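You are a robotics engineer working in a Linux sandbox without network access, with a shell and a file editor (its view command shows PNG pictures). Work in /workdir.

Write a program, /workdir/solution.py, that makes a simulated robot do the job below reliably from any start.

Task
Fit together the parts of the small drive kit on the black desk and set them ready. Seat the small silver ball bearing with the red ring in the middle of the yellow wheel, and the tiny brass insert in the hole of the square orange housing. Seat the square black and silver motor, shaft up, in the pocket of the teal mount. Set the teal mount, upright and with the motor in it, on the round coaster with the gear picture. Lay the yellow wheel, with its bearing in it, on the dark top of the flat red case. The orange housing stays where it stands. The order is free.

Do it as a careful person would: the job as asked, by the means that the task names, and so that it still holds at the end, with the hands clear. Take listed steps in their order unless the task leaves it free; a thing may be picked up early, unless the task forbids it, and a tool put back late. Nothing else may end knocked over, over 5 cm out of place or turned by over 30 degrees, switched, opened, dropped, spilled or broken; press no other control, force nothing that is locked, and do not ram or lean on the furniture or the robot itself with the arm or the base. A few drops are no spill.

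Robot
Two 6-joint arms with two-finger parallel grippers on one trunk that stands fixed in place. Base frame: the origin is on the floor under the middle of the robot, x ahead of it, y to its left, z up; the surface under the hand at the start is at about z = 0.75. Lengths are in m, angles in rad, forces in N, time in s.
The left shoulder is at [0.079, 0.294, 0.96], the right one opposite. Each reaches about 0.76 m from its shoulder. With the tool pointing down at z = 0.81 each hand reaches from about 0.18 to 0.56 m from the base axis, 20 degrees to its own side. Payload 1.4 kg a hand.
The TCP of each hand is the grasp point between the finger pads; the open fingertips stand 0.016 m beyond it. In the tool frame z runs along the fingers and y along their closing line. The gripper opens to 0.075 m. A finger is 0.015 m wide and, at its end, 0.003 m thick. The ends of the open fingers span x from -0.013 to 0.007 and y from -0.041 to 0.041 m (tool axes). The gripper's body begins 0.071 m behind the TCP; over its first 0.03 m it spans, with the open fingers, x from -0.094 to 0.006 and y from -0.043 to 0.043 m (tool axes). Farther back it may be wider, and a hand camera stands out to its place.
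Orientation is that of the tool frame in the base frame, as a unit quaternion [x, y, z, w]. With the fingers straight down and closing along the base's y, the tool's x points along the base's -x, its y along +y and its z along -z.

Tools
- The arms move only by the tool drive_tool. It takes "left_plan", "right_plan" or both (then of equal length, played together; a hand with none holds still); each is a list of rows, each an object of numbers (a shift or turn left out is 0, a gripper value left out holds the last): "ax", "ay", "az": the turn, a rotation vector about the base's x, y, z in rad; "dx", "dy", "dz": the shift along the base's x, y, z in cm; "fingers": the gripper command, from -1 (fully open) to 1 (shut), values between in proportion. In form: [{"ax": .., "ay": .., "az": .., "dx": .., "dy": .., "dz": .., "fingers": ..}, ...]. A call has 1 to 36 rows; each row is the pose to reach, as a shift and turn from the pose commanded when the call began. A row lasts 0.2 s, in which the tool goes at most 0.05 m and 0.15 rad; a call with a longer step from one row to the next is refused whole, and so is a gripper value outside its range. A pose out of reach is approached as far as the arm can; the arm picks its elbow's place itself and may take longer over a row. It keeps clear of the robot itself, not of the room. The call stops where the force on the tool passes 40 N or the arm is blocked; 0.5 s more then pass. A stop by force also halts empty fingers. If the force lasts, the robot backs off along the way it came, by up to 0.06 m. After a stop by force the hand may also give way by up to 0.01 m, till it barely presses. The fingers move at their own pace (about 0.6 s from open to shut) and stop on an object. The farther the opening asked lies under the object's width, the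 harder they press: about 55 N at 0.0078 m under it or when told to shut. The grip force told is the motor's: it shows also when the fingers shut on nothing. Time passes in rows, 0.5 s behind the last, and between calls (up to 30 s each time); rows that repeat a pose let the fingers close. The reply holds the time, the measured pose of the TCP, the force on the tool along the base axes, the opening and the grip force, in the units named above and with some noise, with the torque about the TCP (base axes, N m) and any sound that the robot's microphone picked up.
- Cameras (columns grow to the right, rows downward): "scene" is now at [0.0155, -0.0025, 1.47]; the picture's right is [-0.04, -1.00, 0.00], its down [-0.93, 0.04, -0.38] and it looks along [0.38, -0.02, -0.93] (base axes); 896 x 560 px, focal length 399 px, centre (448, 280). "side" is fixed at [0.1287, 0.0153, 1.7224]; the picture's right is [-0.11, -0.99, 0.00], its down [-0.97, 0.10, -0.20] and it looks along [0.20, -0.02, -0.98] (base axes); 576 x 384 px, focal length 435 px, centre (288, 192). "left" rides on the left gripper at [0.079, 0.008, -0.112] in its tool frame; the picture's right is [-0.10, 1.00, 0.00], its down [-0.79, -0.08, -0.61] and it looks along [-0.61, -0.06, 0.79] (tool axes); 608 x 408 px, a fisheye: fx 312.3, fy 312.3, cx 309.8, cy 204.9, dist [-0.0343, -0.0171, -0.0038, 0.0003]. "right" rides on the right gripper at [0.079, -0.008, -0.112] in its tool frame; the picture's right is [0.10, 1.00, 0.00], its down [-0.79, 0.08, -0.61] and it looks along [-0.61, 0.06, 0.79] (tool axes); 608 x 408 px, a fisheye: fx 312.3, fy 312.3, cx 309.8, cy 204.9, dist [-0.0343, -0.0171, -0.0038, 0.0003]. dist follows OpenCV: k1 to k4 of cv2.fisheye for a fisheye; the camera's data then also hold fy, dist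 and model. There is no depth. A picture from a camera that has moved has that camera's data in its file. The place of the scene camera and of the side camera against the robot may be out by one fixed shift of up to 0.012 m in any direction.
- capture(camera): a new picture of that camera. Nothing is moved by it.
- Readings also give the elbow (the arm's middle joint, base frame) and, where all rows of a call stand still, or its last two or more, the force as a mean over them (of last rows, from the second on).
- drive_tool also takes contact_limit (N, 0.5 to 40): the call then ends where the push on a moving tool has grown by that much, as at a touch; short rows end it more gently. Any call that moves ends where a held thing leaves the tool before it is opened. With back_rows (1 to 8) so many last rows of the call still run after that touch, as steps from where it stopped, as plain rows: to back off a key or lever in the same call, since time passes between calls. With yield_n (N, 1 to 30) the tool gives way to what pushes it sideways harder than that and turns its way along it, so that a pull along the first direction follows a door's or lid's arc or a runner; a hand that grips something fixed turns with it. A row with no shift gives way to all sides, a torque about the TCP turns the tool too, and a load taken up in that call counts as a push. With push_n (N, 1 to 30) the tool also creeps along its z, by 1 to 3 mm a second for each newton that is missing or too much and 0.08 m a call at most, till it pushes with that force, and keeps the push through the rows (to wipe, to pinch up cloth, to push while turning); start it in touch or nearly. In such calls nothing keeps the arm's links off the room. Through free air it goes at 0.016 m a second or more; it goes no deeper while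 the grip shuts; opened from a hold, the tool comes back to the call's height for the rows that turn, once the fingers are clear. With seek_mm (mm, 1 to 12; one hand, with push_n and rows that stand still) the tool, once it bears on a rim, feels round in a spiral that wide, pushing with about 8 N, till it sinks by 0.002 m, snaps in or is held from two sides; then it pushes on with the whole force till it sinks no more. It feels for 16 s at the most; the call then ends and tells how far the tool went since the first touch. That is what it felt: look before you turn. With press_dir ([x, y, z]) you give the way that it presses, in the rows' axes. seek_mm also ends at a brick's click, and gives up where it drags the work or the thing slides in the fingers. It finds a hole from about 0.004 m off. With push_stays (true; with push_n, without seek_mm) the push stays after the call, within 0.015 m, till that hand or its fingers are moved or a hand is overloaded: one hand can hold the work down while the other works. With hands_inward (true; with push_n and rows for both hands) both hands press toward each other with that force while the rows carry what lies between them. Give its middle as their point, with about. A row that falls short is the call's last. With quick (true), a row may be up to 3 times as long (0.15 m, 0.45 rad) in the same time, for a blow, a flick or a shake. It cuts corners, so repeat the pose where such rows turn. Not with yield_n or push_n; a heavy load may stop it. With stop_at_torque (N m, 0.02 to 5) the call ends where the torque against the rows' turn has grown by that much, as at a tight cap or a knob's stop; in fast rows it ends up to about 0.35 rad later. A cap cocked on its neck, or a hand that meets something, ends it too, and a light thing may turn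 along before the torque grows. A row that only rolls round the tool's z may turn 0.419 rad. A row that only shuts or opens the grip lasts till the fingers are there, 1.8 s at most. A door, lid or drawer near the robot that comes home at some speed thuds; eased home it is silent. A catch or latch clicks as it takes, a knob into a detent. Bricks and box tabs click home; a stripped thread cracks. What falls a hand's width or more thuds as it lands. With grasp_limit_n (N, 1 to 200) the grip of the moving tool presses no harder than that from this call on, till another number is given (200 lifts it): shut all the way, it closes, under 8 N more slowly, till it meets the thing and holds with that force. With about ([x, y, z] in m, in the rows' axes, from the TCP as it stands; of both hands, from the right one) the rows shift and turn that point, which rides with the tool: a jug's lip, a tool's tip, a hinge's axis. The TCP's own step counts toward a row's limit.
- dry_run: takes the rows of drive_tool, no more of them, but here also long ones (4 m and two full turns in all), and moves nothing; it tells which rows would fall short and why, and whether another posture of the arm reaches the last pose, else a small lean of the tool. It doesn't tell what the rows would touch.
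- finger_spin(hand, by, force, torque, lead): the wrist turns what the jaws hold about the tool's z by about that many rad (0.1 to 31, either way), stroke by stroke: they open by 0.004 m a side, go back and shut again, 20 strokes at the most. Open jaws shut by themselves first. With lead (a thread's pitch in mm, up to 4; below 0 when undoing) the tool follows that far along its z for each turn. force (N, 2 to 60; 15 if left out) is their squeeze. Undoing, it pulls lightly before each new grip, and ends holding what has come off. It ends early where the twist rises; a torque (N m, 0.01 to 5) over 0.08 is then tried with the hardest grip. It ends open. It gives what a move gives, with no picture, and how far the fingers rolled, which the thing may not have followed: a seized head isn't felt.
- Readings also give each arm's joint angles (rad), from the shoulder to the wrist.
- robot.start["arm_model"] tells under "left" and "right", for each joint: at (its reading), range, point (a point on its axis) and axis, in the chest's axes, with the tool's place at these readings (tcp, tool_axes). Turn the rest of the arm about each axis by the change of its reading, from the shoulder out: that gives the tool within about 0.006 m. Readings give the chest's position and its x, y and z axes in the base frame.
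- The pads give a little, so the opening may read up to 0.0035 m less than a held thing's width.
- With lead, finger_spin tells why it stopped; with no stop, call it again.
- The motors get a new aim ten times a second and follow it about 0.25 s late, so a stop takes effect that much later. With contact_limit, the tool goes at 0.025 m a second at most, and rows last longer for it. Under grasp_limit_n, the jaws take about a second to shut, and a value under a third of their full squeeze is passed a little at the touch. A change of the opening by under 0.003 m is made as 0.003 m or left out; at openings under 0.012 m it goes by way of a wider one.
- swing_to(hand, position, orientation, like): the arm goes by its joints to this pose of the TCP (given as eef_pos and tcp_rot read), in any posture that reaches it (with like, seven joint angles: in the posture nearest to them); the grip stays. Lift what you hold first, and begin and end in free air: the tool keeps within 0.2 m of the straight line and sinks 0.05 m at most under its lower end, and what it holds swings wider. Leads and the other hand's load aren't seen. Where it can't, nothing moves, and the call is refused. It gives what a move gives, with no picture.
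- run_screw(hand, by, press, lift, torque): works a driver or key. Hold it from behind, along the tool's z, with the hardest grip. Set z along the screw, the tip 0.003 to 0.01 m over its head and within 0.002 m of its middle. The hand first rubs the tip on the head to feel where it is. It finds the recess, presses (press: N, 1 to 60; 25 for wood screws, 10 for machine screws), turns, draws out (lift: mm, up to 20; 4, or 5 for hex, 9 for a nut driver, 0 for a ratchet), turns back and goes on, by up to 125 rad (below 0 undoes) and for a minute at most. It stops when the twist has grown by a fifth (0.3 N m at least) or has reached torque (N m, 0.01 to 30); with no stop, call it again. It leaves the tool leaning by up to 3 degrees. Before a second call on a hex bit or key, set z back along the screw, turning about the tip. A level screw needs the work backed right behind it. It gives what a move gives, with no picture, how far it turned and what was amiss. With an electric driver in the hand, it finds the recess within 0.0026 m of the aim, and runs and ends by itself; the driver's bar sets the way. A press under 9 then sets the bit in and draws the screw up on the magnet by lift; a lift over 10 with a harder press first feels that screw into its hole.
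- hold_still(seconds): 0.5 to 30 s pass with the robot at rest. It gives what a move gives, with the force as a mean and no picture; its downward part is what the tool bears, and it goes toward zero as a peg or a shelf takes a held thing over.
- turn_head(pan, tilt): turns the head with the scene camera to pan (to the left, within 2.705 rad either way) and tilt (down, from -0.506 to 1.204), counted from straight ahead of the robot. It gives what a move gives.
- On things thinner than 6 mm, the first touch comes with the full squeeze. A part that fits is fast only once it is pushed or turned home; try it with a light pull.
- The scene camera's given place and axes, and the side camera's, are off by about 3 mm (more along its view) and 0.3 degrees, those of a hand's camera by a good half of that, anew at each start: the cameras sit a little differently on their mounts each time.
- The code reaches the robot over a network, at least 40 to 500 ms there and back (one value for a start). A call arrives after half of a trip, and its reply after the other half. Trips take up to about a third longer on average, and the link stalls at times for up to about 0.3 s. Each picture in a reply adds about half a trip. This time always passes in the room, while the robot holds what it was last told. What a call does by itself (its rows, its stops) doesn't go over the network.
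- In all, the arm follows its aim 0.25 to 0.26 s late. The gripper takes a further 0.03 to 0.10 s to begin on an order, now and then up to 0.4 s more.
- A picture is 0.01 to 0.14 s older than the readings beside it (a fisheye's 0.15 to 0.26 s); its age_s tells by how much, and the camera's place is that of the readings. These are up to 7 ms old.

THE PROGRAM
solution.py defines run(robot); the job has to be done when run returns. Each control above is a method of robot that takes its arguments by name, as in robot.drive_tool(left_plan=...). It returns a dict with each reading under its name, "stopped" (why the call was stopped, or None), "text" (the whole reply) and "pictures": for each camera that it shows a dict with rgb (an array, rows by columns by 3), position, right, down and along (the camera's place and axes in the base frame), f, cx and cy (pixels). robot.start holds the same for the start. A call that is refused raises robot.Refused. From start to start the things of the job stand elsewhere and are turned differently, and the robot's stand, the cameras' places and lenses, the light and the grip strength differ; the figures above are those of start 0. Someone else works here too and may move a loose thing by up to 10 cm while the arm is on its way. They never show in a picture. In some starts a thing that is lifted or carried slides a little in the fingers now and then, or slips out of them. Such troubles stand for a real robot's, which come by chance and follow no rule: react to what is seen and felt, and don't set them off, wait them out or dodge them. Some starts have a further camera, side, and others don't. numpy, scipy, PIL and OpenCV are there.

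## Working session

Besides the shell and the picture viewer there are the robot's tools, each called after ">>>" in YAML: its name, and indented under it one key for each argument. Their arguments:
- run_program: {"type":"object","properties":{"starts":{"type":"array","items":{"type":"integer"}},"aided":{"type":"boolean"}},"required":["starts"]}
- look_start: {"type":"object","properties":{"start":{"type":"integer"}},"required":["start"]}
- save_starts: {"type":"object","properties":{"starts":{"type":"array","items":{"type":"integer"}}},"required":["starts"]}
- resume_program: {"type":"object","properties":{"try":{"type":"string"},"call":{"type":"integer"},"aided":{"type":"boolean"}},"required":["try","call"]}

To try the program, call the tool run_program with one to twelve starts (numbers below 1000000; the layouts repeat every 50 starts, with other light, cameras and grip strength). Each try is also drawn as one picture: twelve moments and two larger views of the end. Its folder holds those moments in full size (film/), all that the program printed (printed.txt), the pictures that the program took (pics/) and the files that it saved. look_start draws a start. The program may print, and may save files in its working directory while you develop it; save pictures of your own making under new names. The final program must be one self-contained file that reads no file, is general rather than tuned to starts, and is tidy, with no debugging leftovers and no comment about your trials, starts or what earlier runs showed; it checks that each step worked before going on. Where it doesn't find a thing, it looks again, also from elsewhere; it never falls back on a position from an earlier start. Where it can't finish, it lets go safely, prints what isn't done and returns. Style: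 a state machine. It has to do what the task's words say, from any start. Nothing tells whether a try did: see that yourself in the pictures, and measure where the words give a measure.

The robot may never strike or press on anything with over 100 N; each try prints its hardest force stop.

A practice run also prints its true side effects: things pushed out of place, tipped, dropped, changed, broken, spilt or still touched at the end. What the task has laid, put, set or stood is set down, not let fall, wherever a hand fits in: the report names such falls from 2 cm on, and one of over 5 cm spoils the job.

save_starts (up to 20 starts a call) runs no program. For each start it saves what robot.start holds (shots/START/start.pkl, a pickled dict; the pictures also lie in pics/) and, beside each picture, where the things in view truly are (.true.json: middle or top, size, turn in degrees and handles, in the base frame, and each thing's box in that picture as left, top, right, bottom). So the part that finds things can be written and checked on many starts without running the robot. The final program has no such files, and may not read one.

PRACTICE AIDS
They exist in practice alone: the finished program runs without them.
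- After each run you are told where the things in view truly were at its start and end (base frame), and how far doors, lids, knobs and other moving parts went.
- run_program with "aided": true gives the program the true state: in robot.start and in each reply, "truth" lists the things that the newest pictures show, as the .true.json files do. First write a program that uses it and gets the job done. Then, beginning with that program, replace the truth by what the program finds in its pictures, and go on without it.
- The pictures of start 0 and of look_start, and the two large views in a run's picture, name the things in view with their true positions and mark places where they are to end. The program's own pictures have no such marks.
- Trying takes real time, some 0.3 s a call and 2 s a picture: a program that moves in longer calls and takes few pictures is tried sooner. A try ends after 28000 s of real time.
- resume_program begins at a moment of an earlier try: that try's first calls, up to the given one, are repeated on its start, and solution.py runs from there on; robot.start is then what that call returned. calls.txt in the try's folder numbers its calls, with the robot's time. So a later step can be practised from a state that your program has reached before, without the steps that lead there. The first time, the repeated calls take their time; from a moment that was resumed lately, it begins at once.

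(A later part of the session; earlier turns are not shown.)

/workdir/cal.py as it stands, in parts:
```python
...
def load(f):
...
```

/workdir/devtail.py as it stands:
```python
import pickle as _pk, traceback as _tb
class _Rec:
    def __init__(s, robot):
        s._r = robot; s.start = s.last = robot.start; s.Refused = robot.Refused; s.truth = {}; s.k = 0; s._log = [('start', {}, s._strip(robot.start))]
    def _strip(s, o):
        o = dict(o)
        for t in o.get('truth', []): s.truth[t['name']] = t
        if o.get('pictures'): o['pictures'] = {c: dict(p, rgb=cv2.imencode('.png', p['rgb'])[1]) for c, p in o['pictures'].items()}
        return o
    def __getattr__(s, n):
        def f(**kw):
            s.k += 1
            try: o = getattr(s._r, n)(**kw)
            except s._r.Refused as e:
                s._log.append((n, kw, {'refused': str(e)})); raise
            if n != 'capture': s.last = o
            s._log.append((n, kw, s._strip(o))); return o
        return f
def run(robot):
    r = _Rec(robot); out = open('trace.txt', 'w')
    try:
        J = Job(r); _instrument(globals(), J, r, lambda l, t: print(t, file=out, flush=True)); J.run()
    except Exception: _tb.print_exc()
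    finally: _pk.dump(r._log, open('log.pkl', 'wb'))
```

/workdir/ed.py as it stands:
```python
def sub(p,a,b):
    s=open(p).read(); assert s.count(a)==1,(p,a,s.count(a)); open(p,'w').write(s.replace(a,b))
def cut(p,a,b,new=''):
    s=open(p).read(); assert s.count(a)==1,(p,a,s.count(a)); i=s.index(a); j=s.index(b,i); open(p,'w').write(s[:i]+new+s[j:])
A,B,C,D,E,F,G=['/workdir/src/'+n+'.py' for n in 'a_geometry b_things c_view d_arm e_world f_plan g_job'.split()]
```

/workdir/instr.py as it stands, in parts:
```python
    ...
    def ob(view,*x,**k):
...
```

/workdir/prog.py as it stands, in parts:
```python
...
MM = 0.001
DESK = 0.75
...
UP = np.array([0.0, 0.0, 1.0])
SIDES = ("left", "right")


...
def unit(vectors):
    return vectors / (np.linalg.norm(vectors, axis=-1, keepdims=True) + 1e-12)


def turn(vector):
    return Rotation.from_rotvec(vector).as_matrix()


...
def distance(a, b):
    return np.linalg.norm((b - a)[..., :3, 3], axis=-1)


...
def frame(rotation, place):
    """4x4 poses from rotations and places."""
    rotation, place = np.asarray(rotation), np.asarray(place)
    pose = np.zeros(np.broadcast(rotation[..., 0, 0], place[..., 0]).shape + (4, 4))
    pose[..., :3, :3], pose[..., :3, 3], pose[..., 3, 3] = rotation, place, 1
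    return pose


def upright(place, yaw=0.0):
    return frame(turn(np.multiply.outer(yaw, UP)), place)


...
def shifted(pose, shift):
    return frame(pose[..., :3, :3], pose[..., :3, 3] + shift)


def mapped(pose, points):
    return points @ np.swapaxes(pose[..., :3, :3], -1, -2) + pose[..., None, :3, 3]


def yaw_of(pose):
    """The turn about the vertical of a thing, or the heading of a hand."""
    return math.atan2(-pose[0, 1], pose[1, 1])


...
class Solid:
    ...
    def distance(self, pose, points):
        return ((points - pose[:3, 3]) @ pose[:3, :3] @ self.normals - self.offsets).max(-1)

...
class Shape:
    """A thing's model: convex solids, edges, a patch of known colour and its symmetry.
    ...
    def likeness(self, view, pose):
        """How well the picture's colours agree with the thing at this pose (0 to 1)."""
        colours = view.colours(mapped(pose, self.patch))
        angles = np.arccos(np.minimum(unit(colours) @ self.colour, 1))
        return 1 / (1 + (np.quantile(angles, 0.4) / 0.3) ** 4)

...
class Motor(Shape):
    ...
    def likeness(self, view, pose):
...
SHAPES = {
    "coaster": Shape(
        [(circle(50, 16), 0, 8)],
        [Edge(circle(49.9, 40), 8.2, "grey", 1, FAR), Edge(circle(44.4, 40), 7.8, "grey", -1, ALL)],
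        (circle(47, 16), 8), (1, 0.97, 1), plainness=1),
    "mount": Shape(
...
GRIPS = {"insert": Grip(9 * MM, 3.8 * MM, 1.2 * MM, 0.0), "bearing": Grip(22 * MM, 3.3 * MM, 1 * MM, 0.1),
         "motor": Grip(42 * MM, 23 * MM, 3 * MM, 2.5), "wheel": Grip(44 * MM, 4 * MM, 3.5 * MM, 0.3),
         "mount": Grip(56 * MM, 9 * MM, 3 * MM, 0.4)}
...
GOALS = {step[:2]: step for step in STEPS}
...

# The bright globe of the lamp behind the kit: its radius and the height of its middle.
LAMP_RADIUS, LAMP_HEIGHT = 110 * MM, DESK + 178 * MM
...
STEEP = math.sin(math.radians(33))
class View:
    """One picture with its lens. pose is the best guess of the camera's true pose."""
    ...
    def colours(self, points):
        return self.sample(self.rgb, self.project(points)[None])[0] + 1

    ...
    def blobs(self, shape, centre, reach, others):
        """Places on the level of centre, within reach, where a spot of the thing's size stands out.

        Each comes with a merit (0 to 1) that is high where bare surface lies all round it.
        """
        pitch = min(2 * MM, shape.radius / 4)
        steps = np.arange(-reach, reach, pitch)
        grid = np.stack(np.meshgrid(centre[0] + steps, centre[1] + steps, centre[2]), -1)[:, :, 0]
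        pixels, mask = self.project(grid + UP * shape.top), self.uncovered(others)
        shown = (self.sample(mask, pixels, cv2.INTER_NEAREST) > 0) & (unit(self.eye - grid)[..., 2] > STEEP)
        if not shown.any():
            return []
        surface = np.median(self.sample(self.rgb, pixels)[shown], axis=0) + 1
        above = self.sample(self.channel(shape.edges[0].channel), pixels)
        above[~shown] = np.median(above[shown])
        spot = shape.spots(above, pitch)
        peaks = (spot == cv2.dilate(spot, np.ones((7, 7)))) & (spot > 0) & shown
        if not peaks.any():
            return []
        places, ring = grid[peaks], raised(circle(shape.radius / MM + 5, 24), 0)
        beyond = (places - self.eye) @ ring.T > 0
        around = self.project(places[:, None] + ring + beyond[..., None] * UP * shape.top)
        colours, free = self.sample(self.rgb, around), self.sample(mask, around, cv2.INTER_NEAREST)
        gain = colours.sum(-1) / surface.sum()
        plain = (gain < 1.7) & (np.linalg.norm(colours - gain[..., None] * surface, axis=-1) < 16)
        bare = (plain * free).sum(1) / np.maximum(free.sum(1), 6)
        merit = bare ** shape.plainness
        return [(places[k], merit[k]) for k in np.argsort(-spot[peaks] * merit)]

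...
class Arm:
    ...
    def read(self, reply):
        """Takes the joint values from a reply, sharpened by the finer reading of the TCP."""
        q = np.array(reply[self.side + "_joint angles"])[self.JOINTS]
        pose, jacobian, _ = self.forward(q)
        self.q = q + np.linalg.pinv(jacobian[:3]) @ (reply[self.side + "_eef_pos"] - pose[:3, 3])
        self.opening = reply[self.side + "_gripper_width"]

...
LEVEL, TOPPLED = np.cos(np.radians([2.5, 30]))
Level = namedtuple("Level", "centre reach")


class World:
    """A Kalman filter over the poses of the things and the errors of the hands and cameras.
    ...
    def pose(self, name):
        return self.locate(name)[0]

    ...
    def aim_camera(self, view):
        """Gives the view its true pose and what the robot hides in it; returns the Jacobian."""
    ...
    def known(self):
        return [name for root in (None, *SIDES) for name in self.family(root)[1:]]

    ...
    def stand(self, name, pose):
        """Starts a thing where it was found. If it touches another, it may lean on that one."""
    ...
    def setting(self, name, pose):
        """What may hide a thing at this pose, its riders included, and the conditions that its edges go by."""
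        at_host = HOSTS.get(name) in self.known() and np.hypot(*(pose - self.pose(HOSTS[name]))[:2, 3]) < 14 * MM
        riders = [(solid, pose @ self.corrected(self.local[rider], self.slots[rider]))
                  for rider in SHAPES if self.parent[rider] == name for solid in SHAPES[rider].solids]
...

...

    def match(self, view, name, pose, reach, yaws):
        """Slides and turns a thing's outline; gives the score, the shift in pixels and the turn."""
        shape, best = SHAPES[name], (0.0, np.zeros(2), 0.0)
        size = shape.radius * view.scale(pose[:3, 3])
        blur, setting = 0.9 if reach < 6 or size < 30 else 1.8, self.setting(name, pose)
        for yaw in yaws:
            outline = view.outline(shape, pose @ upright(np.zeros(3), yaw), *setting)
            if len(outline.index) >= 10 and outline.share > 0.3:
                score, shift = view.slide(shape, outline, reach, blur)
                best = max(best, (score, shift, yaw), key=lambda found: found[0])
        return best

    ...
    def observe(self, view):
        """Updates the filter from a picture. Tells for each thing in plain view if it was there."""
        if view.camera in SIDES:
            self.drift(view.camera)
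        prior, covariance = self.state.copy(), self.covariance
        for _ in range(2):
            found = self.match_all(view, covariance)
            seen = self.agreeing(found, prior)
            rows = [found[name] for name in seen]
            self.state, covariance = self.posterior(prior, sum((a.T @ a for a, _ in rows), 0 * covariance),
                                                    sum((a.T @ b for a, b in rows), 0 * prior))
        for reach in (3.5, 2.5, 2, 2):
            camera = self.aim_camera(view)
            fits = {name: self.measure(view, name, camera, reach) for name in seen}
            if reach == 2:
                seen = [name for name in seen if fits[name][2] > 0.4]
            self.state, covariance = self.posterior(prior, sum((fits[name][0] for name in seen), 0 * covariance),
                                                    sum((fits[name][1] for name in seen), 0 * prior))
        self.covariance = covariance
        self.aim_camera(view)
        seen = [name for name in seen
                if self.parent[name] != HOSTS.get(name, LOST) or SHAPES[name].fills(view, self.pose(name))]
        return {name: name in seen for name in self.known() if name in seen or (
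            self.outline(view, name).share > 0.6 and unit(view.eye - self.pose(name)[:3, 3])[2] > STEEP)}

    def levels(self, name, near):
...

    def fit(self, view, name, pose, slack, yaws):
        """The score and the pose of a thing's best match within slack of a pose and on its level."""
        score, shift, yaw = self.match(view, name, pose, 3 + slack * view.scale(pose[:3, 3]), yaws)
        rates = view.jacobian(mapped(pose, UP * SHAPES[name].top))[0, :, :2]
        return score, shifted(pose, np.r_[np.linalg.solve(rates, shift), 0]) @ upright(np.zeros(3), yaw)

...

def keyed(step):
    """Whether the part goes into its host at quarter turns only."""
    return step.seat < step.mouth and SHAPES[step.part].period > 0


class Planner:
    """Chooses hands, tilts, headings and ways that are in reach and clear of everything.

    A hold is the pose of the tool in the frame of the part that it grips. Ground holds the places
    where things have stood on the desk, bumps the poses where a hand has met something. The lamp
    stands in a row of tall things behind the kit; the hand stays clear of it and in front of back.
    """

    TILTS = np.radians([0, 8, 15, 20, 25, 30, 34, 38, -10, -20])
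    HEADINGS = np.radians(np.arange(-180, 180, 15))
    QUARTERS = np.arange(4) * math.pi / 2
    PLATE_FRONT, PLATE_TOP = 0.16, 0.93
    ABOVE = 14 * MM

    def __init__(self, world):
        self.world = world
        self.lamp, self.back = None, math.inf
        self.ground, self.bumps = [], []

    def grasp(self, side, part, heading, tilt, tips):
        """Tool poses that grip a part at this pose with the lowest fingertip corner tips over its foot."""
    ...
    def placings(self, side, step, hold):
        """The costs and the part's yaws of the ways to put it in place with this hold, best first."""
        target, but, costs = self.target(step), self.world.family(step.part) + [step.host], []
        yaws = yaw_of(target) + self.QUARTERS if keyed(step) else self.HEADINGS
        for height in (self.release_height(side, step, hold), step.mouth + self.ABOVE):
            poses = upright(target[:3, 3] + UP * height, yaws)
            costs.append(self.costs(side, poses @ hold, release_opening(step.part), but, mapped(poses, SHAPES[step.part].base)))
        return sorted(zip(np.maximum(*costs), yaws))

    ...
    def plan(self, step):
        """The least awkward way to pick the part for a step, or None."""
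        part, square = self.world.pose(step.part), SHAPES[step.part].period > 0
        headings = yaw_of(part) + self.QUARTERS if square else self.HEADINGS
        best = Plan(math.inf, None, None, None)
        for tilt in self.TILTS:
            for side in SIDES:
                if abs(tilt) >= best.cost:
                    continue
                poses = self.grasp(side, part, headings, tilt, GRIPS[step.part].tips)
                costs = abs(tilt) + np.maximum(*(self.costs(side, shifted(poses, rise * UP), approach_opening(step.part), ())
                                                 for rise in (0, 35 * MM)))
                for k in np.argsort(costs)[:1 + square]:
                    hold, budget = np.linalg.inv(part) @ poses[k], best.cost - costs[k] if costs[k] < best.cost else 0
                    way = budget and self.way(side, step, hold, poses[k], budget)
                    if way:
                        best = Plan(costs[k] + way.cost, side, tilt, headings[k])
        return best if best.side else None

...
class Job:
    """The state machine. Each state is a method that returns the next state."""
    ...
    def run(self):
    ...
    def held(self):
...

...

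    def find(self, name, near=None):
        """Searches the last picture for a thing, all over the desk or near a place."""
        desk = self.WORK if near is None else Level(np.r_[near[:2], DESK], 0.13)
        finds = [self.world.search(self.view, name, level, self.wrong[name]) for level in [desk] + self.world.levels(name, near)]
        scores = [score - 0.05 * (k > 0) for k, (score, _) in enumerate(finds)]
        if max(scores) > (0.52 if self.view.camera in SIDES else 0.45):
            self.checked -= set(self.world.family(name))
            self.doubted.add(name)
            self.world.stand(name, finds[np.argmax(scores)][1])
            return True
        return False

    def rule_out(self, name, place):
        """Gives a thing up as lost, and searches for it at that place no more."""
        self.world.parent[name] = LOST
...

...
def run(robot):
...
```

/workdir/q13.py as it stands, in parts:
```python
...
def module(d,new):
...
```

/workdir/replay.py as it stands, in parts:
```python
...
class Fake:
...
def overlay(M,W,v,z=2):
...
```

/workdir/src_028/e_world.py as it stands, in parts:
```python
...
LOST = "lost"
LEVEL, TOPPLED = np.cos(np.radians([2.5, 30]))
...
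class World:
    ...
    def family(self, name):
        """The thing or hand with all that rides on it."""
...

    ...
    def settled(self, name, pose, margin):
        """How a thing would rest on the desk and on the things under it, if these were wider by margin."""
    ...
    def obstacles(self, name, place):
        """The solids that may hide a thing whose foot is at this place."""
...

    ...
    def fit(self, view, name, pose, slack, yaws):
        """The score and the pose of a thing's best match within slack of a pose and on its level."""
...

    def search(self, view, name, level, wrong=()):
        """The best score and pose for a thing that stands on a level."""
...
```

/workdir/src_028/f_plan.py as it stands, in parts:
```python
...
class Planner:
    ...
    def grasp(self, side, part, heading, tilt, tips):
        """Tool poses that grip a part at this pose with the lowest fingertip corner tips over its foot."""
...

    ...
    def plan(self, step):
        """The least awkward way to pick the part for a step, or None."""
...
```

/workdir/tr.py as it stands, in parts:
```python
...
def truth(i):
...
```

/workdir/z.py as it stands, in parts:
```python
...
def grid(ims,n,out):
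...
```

View /workdir/v/a.png

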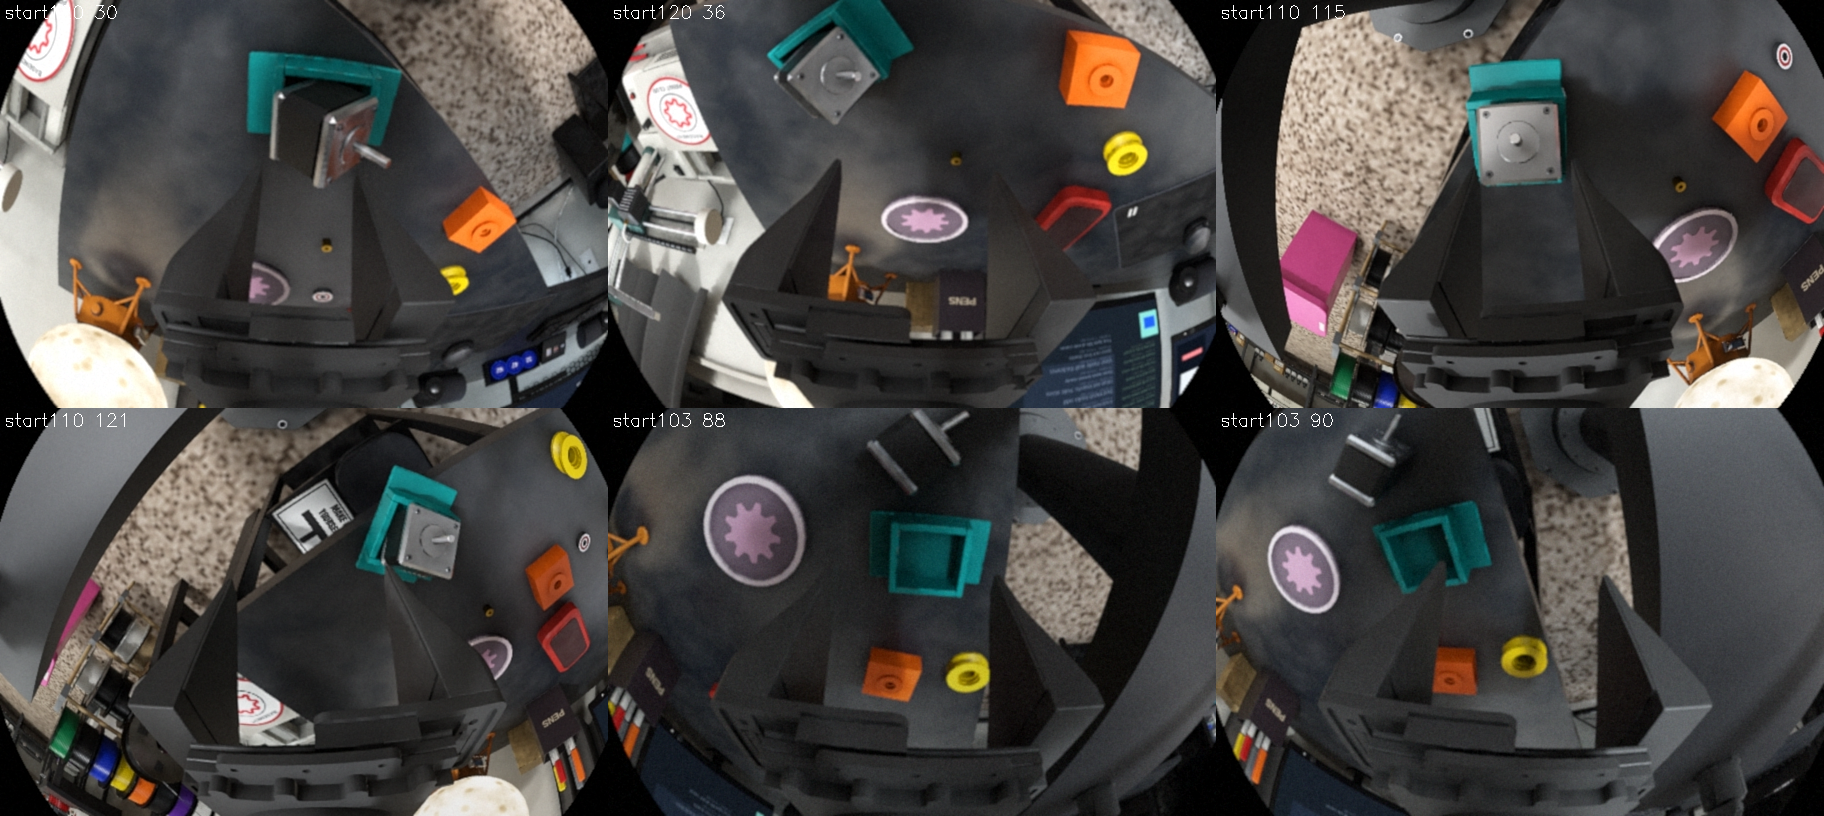

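```bash
cd /workdir && cat ed.py && cat > /tmp/e1.py <<'E'
from ed import *
sub(B,'''# The bright globe of the lamp''','''
def keyed(step):
    """Whether the part goes into its host at quarter turns only."""
    return step.seat < step.mouth and SHAPES[step.part].period > 0


def rests(step):
    """The poses of a part in its host's pocket: seated, or tipped against a wall with an edge on the floor."""
    half = GRIPS[step.part].width / 2
    tipped = [frame(turn([0, lean, 0]), (half + step.play - (step.mouth - step.seat) * math.tan(lean), 0, step.seat))
              for lean in np.radians([31, 40, 50, 59]) if keyed(step)]
    return [upright(step.seat * UP)] + [upright(np.zeros(3), quarter) @ edge @ upright((-half, 0, 0))
                                        for quarter in QUARTERS for edge in tipped]


# The bright globe of the lamp''')
sub(F,'''def keyed(step):
    """Whether the part goes into its host at quarter turns only."""
    return step.seat < step.mouth and SHAPES[step.part].period > 0


''','')
sub(F,'''    QUARTERS = np.arange(4) * math.pi / 2
''','')
sub(F,'yaw_of(target) + self.QUARTERS','yaw_of(target) + QUARTERS')
sub(F,'yaw_of(part) + self.QUARTERS','yaw_of(part) + QUARTERS')
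sub(A,'''SIDES = ("left", "right")
''','''QUARTERS = np.arange(4) * math.pi / 2
SIDES = ("left", "right")
''')
sub(C,'''        Each comes with a merit (0 to 1) that is high where bare surface lies all round it.
''','''        Each comes with a merit (0 to 1) that is high where bare surface lies all round it, which
        counts for less on top of another thing.
''')
sub(C,'merit = bare ** shape.plainness','merit = np.maximum(bare, 0.8 * (centre[2] > DESK)) ** shape.plainness')
sub(E_,'''Level = namedtuple("Level", "centre reach")
''','''
# Where to search: within reach of a pose and on its level, or with no reach at that very pose.
Level = namedtuple("Level", "pose reach")
''') if False else None
E
grep -n "^[A-G]\|,[A-G]" ed.py
```

```text
def sub(p,a,b):
    s=open(p).read(); assert s.count(a)==1,(p,a,s.count(a)); open(p,'w').write(s.replace(a,b))
def cut(p,a,b,new=''):
    s=open(p).read(); assert s.count(a)==1,(p,a,s.count(a)); i=s.index(a); j=s.index(b,i); open(p,'w').write(s[:i]+new+s[j:])
A,B,C,D,E,F,G=['/workdir/src/'+n+'.py' for n in 'a_geometry b_things c_view d_arm e_world f_plan g_job'.split()]
5:A,B,C,D,E,F,G=['/workdir/src/'+n+'.py' for n in 'a_geometry b_things c_view d_arm e_world f_plan g_job'.split()]
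```

```bash
cd /workdir && sed -i '/^sub(E_/,$d' /tmp/e1.py && cat >> /tmp/e1.py <<'X'
sub(E,'''Level = namedtuple("Level", "centre reach")
''','''
# Where to search: on the level of a pose and within reach of it, or with no reach at that very pose.
Level = namedtuple("Level", "pose reach")
''')
sub(E,'''        tipped = self.settled(name, pose, 2 * MM)
''','''        tipped = min(pose, self.settled(name, pose, 2 * MM), key=lambda rest: rest[2, 2])
''')
cut(E,'''    def levels(self, name, near):''','''    def fit(self, view''','''    def levels(self, name, near):
        """Where else than on the desk a thing may be: at its goal, or on a wider thing near a place."""
        levels = []
        for other in set(self.family(None)[1:]) - set(self.family(name)):
            shape, pose, step = SHAPES[other], self.pose(other), GOALS.get((name, other))
            close = near is not None and np.hypot(*(pose[:3, 3] - near)[:2]) < shape.radius + 25 * MM
            goal = step and (close or keyed(step) or step.seat == step.mouth)
            if goal or (close and shape.radius > SHAPES[name].radius):
                levels.append(Level(upright(pose[:3, 3] + shape.top * UP), 0.9 * shape.radius))
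            if goal and step.seat < step.mouth:
                levels += [Level(pose @ rest, 0) for rest in rests(step)]
        return levels

''')
s=open(E).read(); i=s.index('    def search(self, view, name, level')
open(E,'w').write(s[:i]+'''    def search(self, view, name, level, wrong=()):
        """The best score and pose for a thing on a level. A pose in which it could not rest counts for less."""
        shape, centre, best = SHAPES[name], level.pose[:3, 3], (0.0, None)
        yaws, fine = (np.arange(0, shape.period, 0.2), (-0.07, 0, 0.07)) if shape.period else ([0.0], [0.0])
        blobs = view.blobs(shape, centre, level.reach, self.obstacles(name, centre)) if level.reach else [(centre, 1)]
        blobs = [(place, merit) for place, merit in blobs if all(np.linalg.norm(place - other) > 15 * MM for other in wrong)]
        for place, merit in blobs[:shape.CANDIDATES]:
            if level.reach:
                pose = self.fit(view, name, upright(place), 0.5 * shape.radius, yaws)[1]
                for _ in range(2):
                    rest = self.settled(name, pose, -1.5 * MM)
                    if TOPPLED < rest[2, 2] < LEVEL:
                        pose = self.fit(view, name, rest, 0.2 * shape.radius, fine)[1]
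                merit *= 1 if distance(rest, pose) < 6 * MM else 0.7
            else:
                pose = self.fit(view, name, level.pose, 0.2 * shape.radius, fine)[1]
            score, pose = self.fit(view, name, pose, 0, fine)
            best = max(best, (score * merit * shape.likeness(view, pose), pose), key=lambda found: found[0])
        return best


''')
sub(G,'WORK = Level(np.array([0.41, 0.0, DESK]), 0.33)','WORK = Level(upright((0.41, 0.0, DESK)), 0.33)')
sub(G,'Level(np.r_[near[:2], DESK], 0.13)','Level(upright((*near[:2], DESK)), 0.13)')
sub(G,'''        return self.planner.grasp(self.arm.side, part, heading, self.plan.tilt, GRIPS[self.step.part].tips + height)
''','''        return shifted(self.planner.grasp(self.arm.side, part, heading, self.plan.tilt, GRIPS[self.step.part].tips), height * UP)
''')
sub(G,'''        place = world.pose(part)[:3, 3]
        world.parent[part], self.arm.load = LOST, 0.0
''','''        place, dropped = world.pose(part)[:3, 3], self.held()
        world.parent[part], self.arm.load = LOST, 0.0
''')
sub(G,'''            world.parent[part] = LOST
        self.rule_out(part, place)
        return self.survey
''','''            world.parent[part] = LOST
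        if not dropped:
            self.rule_out(part, place)
        return self.survey
''')
X
PYTHONPATH=. python /tmp/e1.py && tail -5 src/e_world.py | cat -A | tail -4; head -3 src/f_plan.py; cat build.py; grep -n "search\|Level\|level" instr.py
```

```text
            best = max(best, (score * merit * shape.likeness(view, pose), pose), key=lambda found: found[0])$
        return best$
$
$
# ------------------------------------------------------------------------------ planning

Plan = namedtuple("Plan", "cost side tilt heading")
import glob,sys
s='\n\n\n'.join(open(f).read().strip() for f in sorted(glob.glob('src/[a-z]_*.py')))+'\n'
open('prog.py','w').write(s)
if 'final' not in sys.argv: s+='\n\n#DEVTAIL\n'+open('instr.py').read()+open('devtail.py').read()
open('solution.py' if len(sys.argv)>1 else '/dev/null','w').write(s)
36:    search=W.search
38:        r=search(view,name,*x,**k)
40:            T=F.truth.get(_TN[name]); say(1,f'     search {name} {r[0]:.2f} {fm(r[1][:3,3]*1000)}'+(f' true {fm(np.array(T["centre"])*1000)}' if T else ''))
42:    W.search=se
```

```bash
cd /workdir && export OMP_NUM_THREADS=1 OPENBLAS_NUM_THREADS=1; sed -n 36,42p instr.py; python build.py; cat > q10.py <<'X'
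"""q10.py RUN name k,k: at picture k of an (old) replay, search for `name` with the new code"""
import sys,copy; from replay import *
d=sys.argv[1]; name=sys.argv[2]; K=[int(x) for x in sys.argv[3].split(',')]
N=module(d,True); M=module(d); F=Fake(d); J=M.Job(F); W=J.world; ob=W.observe; done=set(); ims=[]; from z import grid
def conv(W):
    X=N.World.__new__(N.World); X.__dict__=dict(W.__dict__); X.__dict__.pop('observe',0); X.state=W.state.copy(); X.covariance=W.covariance.copy(); X.local=dict(W.local); X.parent=dict(W.parent); X.last_look=dict(W.last_look); return X
def o(view):
    s=ob(view)
    if F.k in K and F.k not in done:
        done.add(F.k); X=conv(W); X.parent[name]=N.LOST; T=np.array(F.truth[TN[name]]['centre']); t=time.time()
        v=copy.copy(view); v.__class__=N.View
        host={'motor':'mount','mount':'coaster'}.get(name)
        off=X.pose(host)[:3,3]*[1,1,0]-np.array(F.truth[TN[host]]['centre'])*[1,1,0] if X.parent[host]!=N.LOST else np.zeros(3)
        L=[N.Level(N.upright(np.r_[T[:2]+.02,.75]),.13)]+X.levels(name,T); R=[(*X.search(v,name,l),i) for i,l in enumerate(L)]
        R=sorted([(r[0]-.05*(r[2]>0),*r[1:]) for r in R if r[1] is not None],key=lambda r:-r[0])[:3]
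        c=lambda p:(N.mapped(p,N.UP*F.truth[TN[name]]['size'][2]/2)[0]-T-off)*1000
        lean=lambda p:int(np.degrees(np.arccos(min(1,p[2,2]))))
        print(F.k,view.camera,'%.1fs'%(time.time()-t),'true tilt',F.truth[TN[name]].get('tilt'),' | '.join('L%d %.2f %s %d'%(i,sc,c(p).round(),lean(p)) for sc,p,i in R),end=' ')
        if R[0][0]>.4:
            Y=conv(X); Y.stand(name,R[0][1]); r=Y.observe(v); p=Y.pose(name); print('-> seen',r.get(name),r.get(host),c(p),lean(p),end='')
            ims.append(cv2.resize(overlay(N,Y,v,2),(608,408),interpolation=cv2.INTER_AREA)); grid(ims,min(3,len(ims)),'v/a.png')
        print()
        if F.k==max(K): raise End()
    return s
W.observe=o
try: J.run()
except End: pass
X
(timeout 280 python q10.py runs/028_start101 motor 33,35,37,39,43,46,48; timeout 280 python q10.py runs/028_start110 motor 119,121,123,124,126,129,132) > /tmp/a.txt 2>&1 & timeout 500 python q10.py runs/028_start120 motor 34,36,38,39,41,43,47,51; wait; cat /tmp/a.txt
```

```text
    search=W.search
    def se(view,name,*x,**k):
        r=search(view,name,*x,**k)
        if r[1] is not None:
            T=F.truth.get(_TN[name]); say(1,f'     search {name} {r[0]:.2f} {fm(r[1][:3,3]*1000)}'+(f' true {fm(np.array(T["centre"])*1000)}' if T else ''))
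        return r
    W.search=se
drop 30 [-13.  -9.  36.] -> [-3.  9. 40.] [0.042, 0.042, 0.06] 50 mount z 0.762
34 right 0.9s true tilt 50 L6 0.28 [ 3. -9. -2.] 58 | L5 0.24 [ 1. -9.  0.] 50 | L4 0.21 [ 1. -9.  1.] 39 
36 right 1.0s true tilt 50 L3 0.40 [-2. -4.  2.] 30 | L4 0.37 [-1. -6.  1.] 39 | L5 0.33 [ 1. -8.  0.] 50 
38 scene 0.9s true tilt 50 L4 0.62 [-2. -8.  1.] 39 | L5 0.60 [ 1. -9.  0.] 50 | L3 0.59 [-2. -7.  2.] 31 -> seen True None [-1.3 -7.3  1.2] 41
39 side 0.5s true tilt 50 L0 0.27 [  7.  18. -10.] 0 
41 scene 0.9s true tilt 50 L3 0.65 [-3.  1.  2.] 31 | L4 0.59 [-3.  2.  1.] 39 | L5 0.58 [-2. -1.  0.] 50 -> seen True True [-4.1  1.4  1.7] 36
43 scene 0.9s true tilt 50 L4 0.72 [-2. -2.  1.] 39 | L5 0.70 [ 1. -3.  0.] 50 | L6 0.67 [ 2. -4. -2.] 59 -> seen True True [-0.3 -2.4  0.6] 46
47 left 0.7s true tilt 50 L2 0.75 [-7.  9. -5.] 0 | L3 0.72 [-1.  2.  2.] 31 | L4 0.71 [-0.  0.  1.] 39 -> seen True True [-6.5  8.7 -5. ] 0
51 right 1.1s true tilt 50 L5 0.50 [-0.  0.  0.] 50 | L3 0.40 [-3.  1.  2.] 31 | L4 0.35 [-2.  2.  1.] 39 -> seen True None [-0.4 -0.3  0.7] 49
drop 29 [-22.  -3.  37.] -> [ 15. -16.  55.] [0.042, 0.042, 0.06] 0 mount z 0.762
33 right 1.1s true tilt 0 L1 0.41 [ 0. -0.  0.] 0 | L11 0.09 [ -3.   6. -13.] 31 | L0 0.08 [-105.    3.  -25.] 0 -> seen True True [ 0.3 -0.5  0. ] 0
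35 right 0.9s true tilt 0 L1 0.45 [1. 0. 0.] 0 | L0 0.27 [ 16.  -3. -25.] 0 | L15 -0.03 [-16.  18. -13.] 30 -> seen True True [ 0.6 -0.2  0. ] 0
37 scene 1.0s true tilt 0 L13 0.78 [ -6.  10. -15.] 50 | L12 0.78 [ -4.   7. -14.] 40 | L1 0.71 [-1. -1.  0.] 0 -> seen True True [ -7.3   9.6 -13.5] 49
39 left 1.0s true tilt 0 L14 0.50 [-10.  16. -17.] 59 | L1 0.39 [ 1. -0.  0.] 0 | L0 0.25 [  9.  -7. -25.] 0 -> seen True True [-10.3  15.6 -17.4] 60
43 left 1.0s true tilt 0 L14 0.53 [-11.  15. -17.] 59 | L0 0.23 [ 10.  -7. -25.] 0 | L1 0.17 [-55.  47.   0.] 0 -> seen True True [-11.3  14.4 -16.7] 59
46 left 0.9s true tilt 0 L1 0.50 [1. 0. 0.] 0 | L0 0.19 [ 17.   6. -25.] 0 | L14 0.16 [-13.  11. -17.] 59 -> seen True True [0.7 0.2 0. ] 0
48 scene 1.0s true tilt 0 L12 0.79 [ -4.   7. -14.] 40 | L13 0.79 [ -6.  10. -15.] 50 | L1 0.69 [-0. -1.  0.] 0 -> seen True True [ -4.4   7.4 -12.7] 39
drop 26 [-54. -19.  38.] -> [ 74. -75.  30.] [0.042, 0.042, 0.06] 0 mount z 0.762
drop 54 [-23.  -6.  37.] -> [ 20. -10.  55.] [0.042, 0.042, 0.06] 0 mount z 0.762
drop 115 [-7. -2. 39.] -> [-4.  7. 42.] [0.042, 0.042, 0.06] 31 mount z 0.762
119 left 1.1s true tilt 31 L2 0.45 [ 5. -8. -7.] 0 | L3 0.43 [ 6. -7. -0.] 30 | L1 0.26 [-0. -0. 13.] 0 -> seen True False [ 5.2 -7.1 -7. ] 0
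121 left 1.0s true tilt 31 L3 0.55 [ 5. -7. -0.] 31 | L0 0.36 [-108.  -10.  -12.] 0 | L2 0.34 [ 6. -7. -7.] 0 -> seen True True [ 5.8 -7.6 -1. ] 33
123 scene 1.0s true tilt 31 L4 0.66 [ 5. -9. -1.] 39 | L3 0.63 [ 6. -7. -0.] 31 | L0 0.53 [ -73. -102.  -12.] 0 -> seen True True [ 5.7 -8.  -0.5] 35
124 side 1.0s true tilt 31 L6 0.85 [ 3. -8. -4.] 59 | L3 0.74 [-2. -4. -0.] 31 | L4 0.72 [-0. -2. -1.] 39 -> seen True True [ 3.  -8.4 -2.3] 58
126 scene 1.1s true tilt 31 L3 0.66 [-0. -1. -0.] 31 | L4 0.54 [-0. -2. -1.] 39 | L8 0.50 [ 1.  2. -1.] 39 -> seen True True [ 0.5 -0.9 -0.5] 31
129 left 0.8s true tilt 31 L3 0.52 [ 1.  0. -0.] 31 | L5 0.51 [ 2. -4. -2.] 50 | L4 0.38 [-2.  2. -1.] 39 -> seen True None [ 0.3  0.4 -0.5] 31
132 left 0.8s true tilt 31 L5 0.51 [ 3. -3. -2.] 50 | L3 0.46 [ 1. -0. -0.] 31 | L4 0.39 [-2.  2. -1.] 39 -> seen True None [ 3.9 -3.4 -2.6] 50
```

```bash
cd /workdir && export OMP_NUM_THREADS=1 OPENBLAS_NUM_THREADS=1; cat > q16.py <<'X'
"""q16.py RUN k,k: dumps (world, view, truth) snapshots for search tests"""
import sys,copy; from replay import *
out=[]
for a in sys.argv[1:]:
    d,K=a.split(':'); d='runs/'+d; K=[int(x) for x in K.split(',')]
    M=module(d); F=Fake(d); J=M.Job(F); W=J.world; ob=W.observe; done=set()
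    def o(view):
        s=ob(view)
        if F.k in K and F.k not in done:
            done.add(F.k)
            out.append(dict(run=d,k=F.k,cam=view.camera,pic=F.log[F.k][2]['pictures'][view.camera],start=F.log[0][2],truth=copy.deepcopy(F.truth),
              W={k:copy.deepcopy(getattr(W,k)) for k in ('state','covariance','local','parent','last_look')},
              arms={s:dict(q=a.q.copy(),opening=a.opening,finger_shift=a.finger_shift.copy()) for s,a in J.arms.items()}))
            if F.k==max(K): raise End()
        return s
    W.observe=o
    try: J.run()
    except End: pass
pickle.dump(out,open('snap16.pkl','wb')); print(len(out))
X
python - <<'E'
import pickle
for s in (103,110):
    L=pickle.load(open(f'runs/028_start{s}/log.pkl','rb'))
    print(s,[(k,kw.get('camera')[0]) for k,(n,kw,o) in enumerate(L) if n=='capture' and 24<k<70])
E
grep "seek" runs/028_start1{03,10}/trace.txt | head -8
```

```text
103 [(27, 'r'), (31, 'r'), (33, 's'), (35, 'l'), (38, 'l'), (40, 'l'), (46, 'l'), (48, 'l'), (50, 'l'), (54, 'l'), (57, 'l'), (61, 'l'), (63, 'l'), (65, 's'), (67, 'r')]
110 [(26, 'r'), (30, 'r'), (32, 's'), (34, 'r'), (37, 'r'), (39, 'r'), (41, 'r'), (43, 'r'), (45, 'r'), (51, 'r'), (54, 'r'), (58, 'r'), (60, 'r'), (62, 's'), (63, 's'), (65, 's'), (68, 'l')]
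runs/028_start103/trace.txt:[27 t=40 cpu=4] seek motor
runs/028_start103/trace.txt:[57 t=84 cpu=7] seek motor
runs/028_start103/trace.txt:[84 t=122 cpu=11] seek motor
runs/028_start110/trace.txt:[26 t=34 cpu=4] seek motor
runs/028_start110/trace.txt:[54 t=66 cpu=7] seek motor
runs/028_start110/trace.txt:[68 t=91 cpu=12] seek motor
runs/028_start110/trace.txt:[89 t=127 cpu=18] seek motor
runs/028_start110/trace.txt:[115 t=163 cpu=22] seek motor
```

```bash
cd /workdir && export OMP_NUM_THREADS=1 OPENBLAS_NUM_THREADS=1; timeout 550 python q16.py 028_start101:33,35,37,39,43,46 028_start103:31,61,63,65 028_start110:58,60,62,68,119,121,123,129,132,134 028_start120:34,36,38,47,51 | tail -1
cat > q17.py <<'X'
import sys,copy,pickle; from replay import *; from z import grid
from scipy.spatial.transform import Rotation as Ro
N=module('',True)
def load(s):
    un=lambda p:dict(p,rgb=cv2.imdecode(p['rgb'],1))
    st=dict(s['start']); st['pictures']={c:un(p) for c,p in st['pictures'].items()}
    J=N.Job(types.SimpleNamespace(start=st)); J.world.__dict__.update(copy.deepcopy(s['W']))
    for side,a in s['arms'].items(): J.arms[side].__dict__.update(a)
    v=N.View(s['cam'],un(s['pic'])); J.world.aim_camera(v); J.world.parent['motor']=N.LOST
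    return J,J.world,v
S=pickle.load(open('snap16.pkl','rb'))
def parts(W,v,pose):
    sh=N.SHAPES['motor']; sc=W.match(v,'motor',pose,1,[0.])[0]
    shades=lambda pts:np.log(v.colours(N.mapped(pose,pts)).mean(-1)+10)
    top=shades(sh.patch); un=np.quantile(np.abs(top-np.median(top)),.75)
    return 'edge %.2f like %.2f col %.2f uneven %.2f'%(sc,sh.likeness(v,pose),N.Shape.likeness(sh,v,pose),un)
if __name__=='__main__':
    ims=[]
    for s in S:
        J,W,v=load(s); T=s['truth']['stepper motor']
        if T['tilt']>5 or s['cam']=='scene' or W.parent['mount']==N.LOST: continue
        L=W.levels('motor',None)[0]; sc,p=W.search(v,'motor',L)
        if p is None: continue
        print(s['run'][-3:],s['k'],s['cam'],'%.2f'%sc,parts(W,v,p),(p[:3,3]-W.pose('mount')[:3,3])*1000,(np.array(T['centre'])-s['truth']['motor mount']['centre'])*1000)
X
timeout 200 python q17.py
```

```text
25
101 33 right 0.46 edge 0.71 like 0.78 col 1.00 uneven 0.06 [ 15.4 -16.5  25. ] [ 15. -16.  43.]
101 35 right 0.50 edge 0.62 like 0.89 col 1.00 uneven 0.11 [ 15.7 -16.   25. ] [ 15. -16.  43.]
101 39 left 0.44 edge 0.76 like 0.65 col 1.00 uneven 0.33 [ 15.7 -16.3  25. ] [ 15. -16.  43.]
101 43 left 0.22 edge 0.62 like 0.58 col 1.00 uneven 0.27 [-40.1  30.6  25. ] [ 15. -16.  43.]
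101 46 left 0.55 edge 0.80 like 0.78 col 1.00 uneven 0.04 [ 15.6 -15.7  25. ] [ 15. -16.  43.]
103 31 right 0.20 edge 0.33 like 0.92 col 1.00 uneven 0.09 [ 11.4 -59.9  25. ] [ 14. -54.  18.]
103 61 left 0.50 edge 0.72 like 0.80 col 1.00 uneven 0.14 [  6.9 -10.5  25. ] [  6. -10.  43.]
103 63 left 0.69 edge 0.79 like 0.99 col 1.00 uneven 0.13 [  6.3 -10.7  25. ] [  6. -10.  43.]
110 58 right 0.55 edge 0.77 like 0.81 col 1.00 uneven 0.05 [ 20.2 -10.   25. ] [ 20. -10.  43.]
110 60 right 0.45 edge 0.70 like 0.76 col 1.00 uneven 0.07 [20.1 -9.7 25. ] [ 20. -10.  43.]
110 68 left 0.33 edge 0.59 like 0.60 col 1.00 uneven 0.15 [ 16.2 -14.3  25. ] [ 20. -10.  43.]
```

```bash
cd /workdir && export OMP_NUM_THREADS=1 OPENBLAS_NUM_THREADS=1; cat > /tmp/e2.py <<'X'
from ed import *
sub(B,'''def rests(step):
    """The poses of a part in its host's pocket: seated, or tipped against a wall with an edge on the floor."""
    half = GRIPS[step.part].width / 2
    tipped = [frame(turn([0, lean, 0]), (half + step.play - (step.mouth - step.seat) * math.tan(lean), 0, step.seat))
              for lean in np.radians([31, 40, 50, 59]) if keyed(step)]
    return [upright(step.seat * UP)] + [upright(np.zeros(3), quarter) @ edge @ upright((-half, 0, 0))
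                                        for quarter in QUARTERS for edge in tipped]
''','''def jams(step):
    """The poses in its host of a keyed part that has tipped against the pocket's rim, with an edge on the floor."""
    half, depth = GRIPS[step.part].width / 2, step.mouth - step.seat
    edges = [frame(turn([0, lean, 0]), (half + step.play - depth * math.tan(lean), 0, step.seat))
             for lean in np.radians([31, 40, 50, 59])]
    return [upright(np.zeros(3), quarter) @ edge @ upright((-half, 0, 0)) for quarter in QUARTERS for edge in edges]
''')
sub(E,'''        return {name: name in seen for name in self.known() if name in seen or (
            self.outline(view, name).share > 0.6 and unit(view.eye - self.pose(name)[:3, 3])[2] > STEEP)}
''','''        return {name: name in seen for name in self.known() if name in seen or self.in_view(view, name, self.pose(name))}
''')
sub(E,'''    def match(self, view, name, pose, reach, yaws):''','''    def in_view(self, view, name, pose):
        """Whether a thing at this pose would be in plain view."""
        outline = view.outline(SHAPES[name], pose, *self.setting(name, pose))
        return outline.share > 0.6 and unit(view.eye - pose[:3, 3])[2] > STEEP

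    def match(self, view, name, pose, reach, yaws):''')
cut(E,'''    def levels(self, name, near):''','''    def fit(self, view''','''    def levels(self, name, near, jammed):
        """Where else than on the desk a thing may be: at its goal, perhaps jammed, or on a wider thing near a place."""
        levels = []
        for other in set(self.family(None)[1:]) - set(self.family(name)):
            shape, pose, step = SHAPES[other], self.pose(other), GOALS.get((name, other))
            close = near is not None and np.hypot(*(pose[:3, 3] - near)[:2]) < shape.radius + 25 * MM
            if (step and (keyed(step) or step.seat == step.mouth)) or (close and shape.radius > SHAPES[name].radius):
                levels.append(Level(upright(pose[:3, 3] + shape.top * UP), 0.9 * shape.radius))
            if step and step.seat < step.mouth and close:
                rests = [upright(step.seat * UP)] + jams(step) * (jammed and keyed(step))
                levels += [Level(pose @ rest, 0) for rest in rests]
        return levels

''')
s=open(E).read(); i=s.index('    def search(self, view, name, level')
open(E,'w').write(s[:i]+'''    def candidates(self, view, name, level):
        """Likely poses for a thing on a level, each with its merit, which is less where it could not rest."""
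        shape, centre = SHAPES[name], level.pose[:3, 3]
        if not level.reach:
            yield self.fit(view, name, level.pose, 0.3 * shape.radius)[1], 1.0
            return
        for place, merit in view.blobs(shape, centre, level.reach, self.obstacles(name, centre))[:shape.CANDIDATES]:
            pose = self.fit(view, name, upright(place), 0.5 * shape.radius, np.arange(0, shape.period, 0.2))[1]
            for _ in range(2):
                rest = self.settled(name, pose, -1.5 * MM)
                if TOPPLED < rest[2, 2] < LEVEL:
                    pose = self.fit(view, name, rest, 0.2 * shape.radius)[1]
            yield pose, merit * (1 if distance(rest, pose) < 6 * MM else 0.7)

    def search(self, views, name, level, wrong):
        """The best score and pose for a thing on a level, by all the pictures that should show it."""
        best = (0.0, None)
        for view in views:
            for pose, merit in self.candidates(view, name, level):
                pose = self.fit(view, name, pose, 0)[1]
                scores = [self.fit(other, name, pose, 0)[0] * SHAPES[name].likeness(other, pose)
                          for other in views if other is view or self.in_view(other, name, pose)]
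                if all(np.linalg.norm(pose[:3, 3] - place) > 15 * MM for place in wrong):
                    best = max(best, (merit * np.mean(scores), pose), key=lambda found: found[0])
        return best
''')
sub(E,'''    def fit(self, view, name, pose, slack, yaws):
        """The score and the pose of a thing's best match within slack of a pose and on its level."""
''','''    def fit(self, view, name, pose, slack, yaws=(-0.07, 0, 0.07)):
        """The score and the pose of a thing's best match within slack of a pose and on its level."""
        yaws = yaws if SHAPES[name].period else [0.0]
''')
cut(G,'''    def find(self, name, near=None):''','''            self.checked -= set(self.world.family(name))
            self.doubted''','''    def find(self, name, near=None, earlier=()):
        """Searches the last picture, and earlier ones, for a thing all over the desk or near a place."""
        desk = self.WORK if near is None else Level(upright((*near[:2], DESK)), 0.13)
        finds = [self.world.search([self.view, *earlier], name, level, self.wrong[name])
                 for level in [desk] + self.world.levels(name, near, bool(earlier))]
        scores = [score - 0.05 * (k > 0) for k, (score, _) in enumerate(finds)]
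        if max(scores) > (0.52 if self.view.camera in SIDES and not earlier else 0.45):
''')
X
PYTHONPATH=. python /tmp/e2.py && python build.py && cat > q18.py <<'X'
from q17 import *
D={(s['run'][-3:],s['k']):s for s in S}; ims=[]
for r,a,b in (('101',33,35),('101',43,46),('101',39,46),('103',61,63),('110',58,60),('110',119,121),('110',132,134),('110',129,121),('120',34,36),('120',36,51),('120',47,51)):
    J,W,v=load(D[r,b]); v0=load(D[r,a])[2]; T=D[r,b]['truth']['stepper motor']; t=time.time()
    if W.parent['mount']==N.LOST: continue
    ref='coaster' if W.parent['coaster']!=N.LOST else 'mount'
    off=(W.pose(ref)[:3,3]-np.array(D[r,b]['truth'][TN[ref]]['centre']))*[1,1,0]; C=np.array(T['centre'])+off
    L=[N.Level(N.upright(np.r_[C[:2]+.02,.75]),.13)]+W.levels('motor',C,True); R=[(*W.search([v,v0],'motor',l,()),i) for i,l in enumerate(L)]
    R=sorted([(r[0]-.05*(r[2]>0),*r[1:]) for r in R if r[1] is not None],key=lambda r:-r[0])[:3]
    c=lambda p:(N.mapped(p,N.UP*.03)[0]-C)*1000
    lean=lambda p:int(np.degrees(np.arccos(min(1,p[2,2]))))
    print(r,a,b,'%.1fs'%(time.time()-t),'true tilt',T['tilt'],' | '.join('L%d %.2f %s %d'%(i,sc,c(p).round(),lean(p)) for sc,p,i in R),end=' ')
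    W.stand('motor',R[0][1]); o=W.observe(v); p=W.pose('motor'); print('-> seen',o.get('motor'),o.get('mount'),c(p),lean(p))
X
timeout 400 python q18.py
```

```text
101 33 35 3.1s true tilt 0 L1 0.45 [ 2. -1.  0.] 0 | L0 0.15 [ 17.  -5. -25.] 0 | L11 0.15 [ -1.   6. -13.] 31 -> seen True True [ 1.6 -0.9  0. ] 0
101 43 46 2.9s true tilt 0 L14 0.52 [-10.  15. -17.] 59 | L1 0.34 [ 0. -2.  0.] 0 | L0 0.15 [ 10.  -6. -25.] 0 -> seen True None [-11.5  11.8 -15.1] 58
101 39 46 3.0s true tilt 0 L14 0.50 [ -9.  15. -17.] 59 | L1 0.48 [ 1. -1.  0.] 0 | L0 0.16 [ 10.  -6. -25.] 0 -> seen True None [-11.5  11.8 -15.1] 58
103 61 63 3.2s true tilt 0 L1 0.56 [0. 0. 0.] 0 | L11 0.31 [ -4.   1. -13.] 30 | L8 0.30 [  1.   7. -14.] 39 -> seen True True [-0.1 -0.4  0. ] 0
110 58 60 2.9s true tilt 0 L1 0.46 [0. 1. 0.] 0 | L0 0.17 [  7.   7. -25.] 0 | L18 0.15 [-14.  -1. -17.] 59 -> seen True True [-0.6  0.6  0. ] 0
110 119 121 3.1s true tilt 31 L3 0.50 [ 1.  4. -0.] 31 | L2 0.37 [ 1.  4. -7.] 0 | L4 0.31 [ 2.  4. -1.] 39 -> seen True None [ 1.2  3.9 -0.9] 33
110 132 134 2.4s true tilt 31 L3 0.72 [ 0.  5. -0.] 31 | L4 0.50 [ 1.  4. -1.] 40 | L5 0.43 [ 4.  1. -2.] 50 -> seen True True [ 2.3  4.8 -1. ] 33
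110 129 121 2.5s true tilt 31 L3 0.56 [ 1.  4. -0.] 31 | L4 0.49 [ 2.  3. -1.] 39 | L2 0.34 [ 2.  5. -7.] 0 -> seen True None [ 1.1  3.9 -0.9] 33
120 34 36 3.0s true tilt 50 L5 0.29 [-1.  1.  0.] 50 | L3 0.26 [-4.  4.  2.] 30 | L4 0.25 [-2.  2.  1.] 39 -> seen True None [ 0.  -0.2 -0.5] 50
120 36 51 3.0s true tilt 50 L5 0.44 [-1. -1.  0.] 50 | L3 0.38 [-2. -1.  2.] 31 | L4 0.36 [-2.  0.  1.] 39 -> seen True None [ 0.  -1.9  0.8] 49
120 47 51 2.6s true tilt 50 L4 0.55 [-2.  0.  1.] 39 | L5 0.53 [ 1. -2.  0.] 50 | L3 0.53 [-2. -1.  2.] 31 -> seen False True [-1.8  0.3  1.5] 39
```

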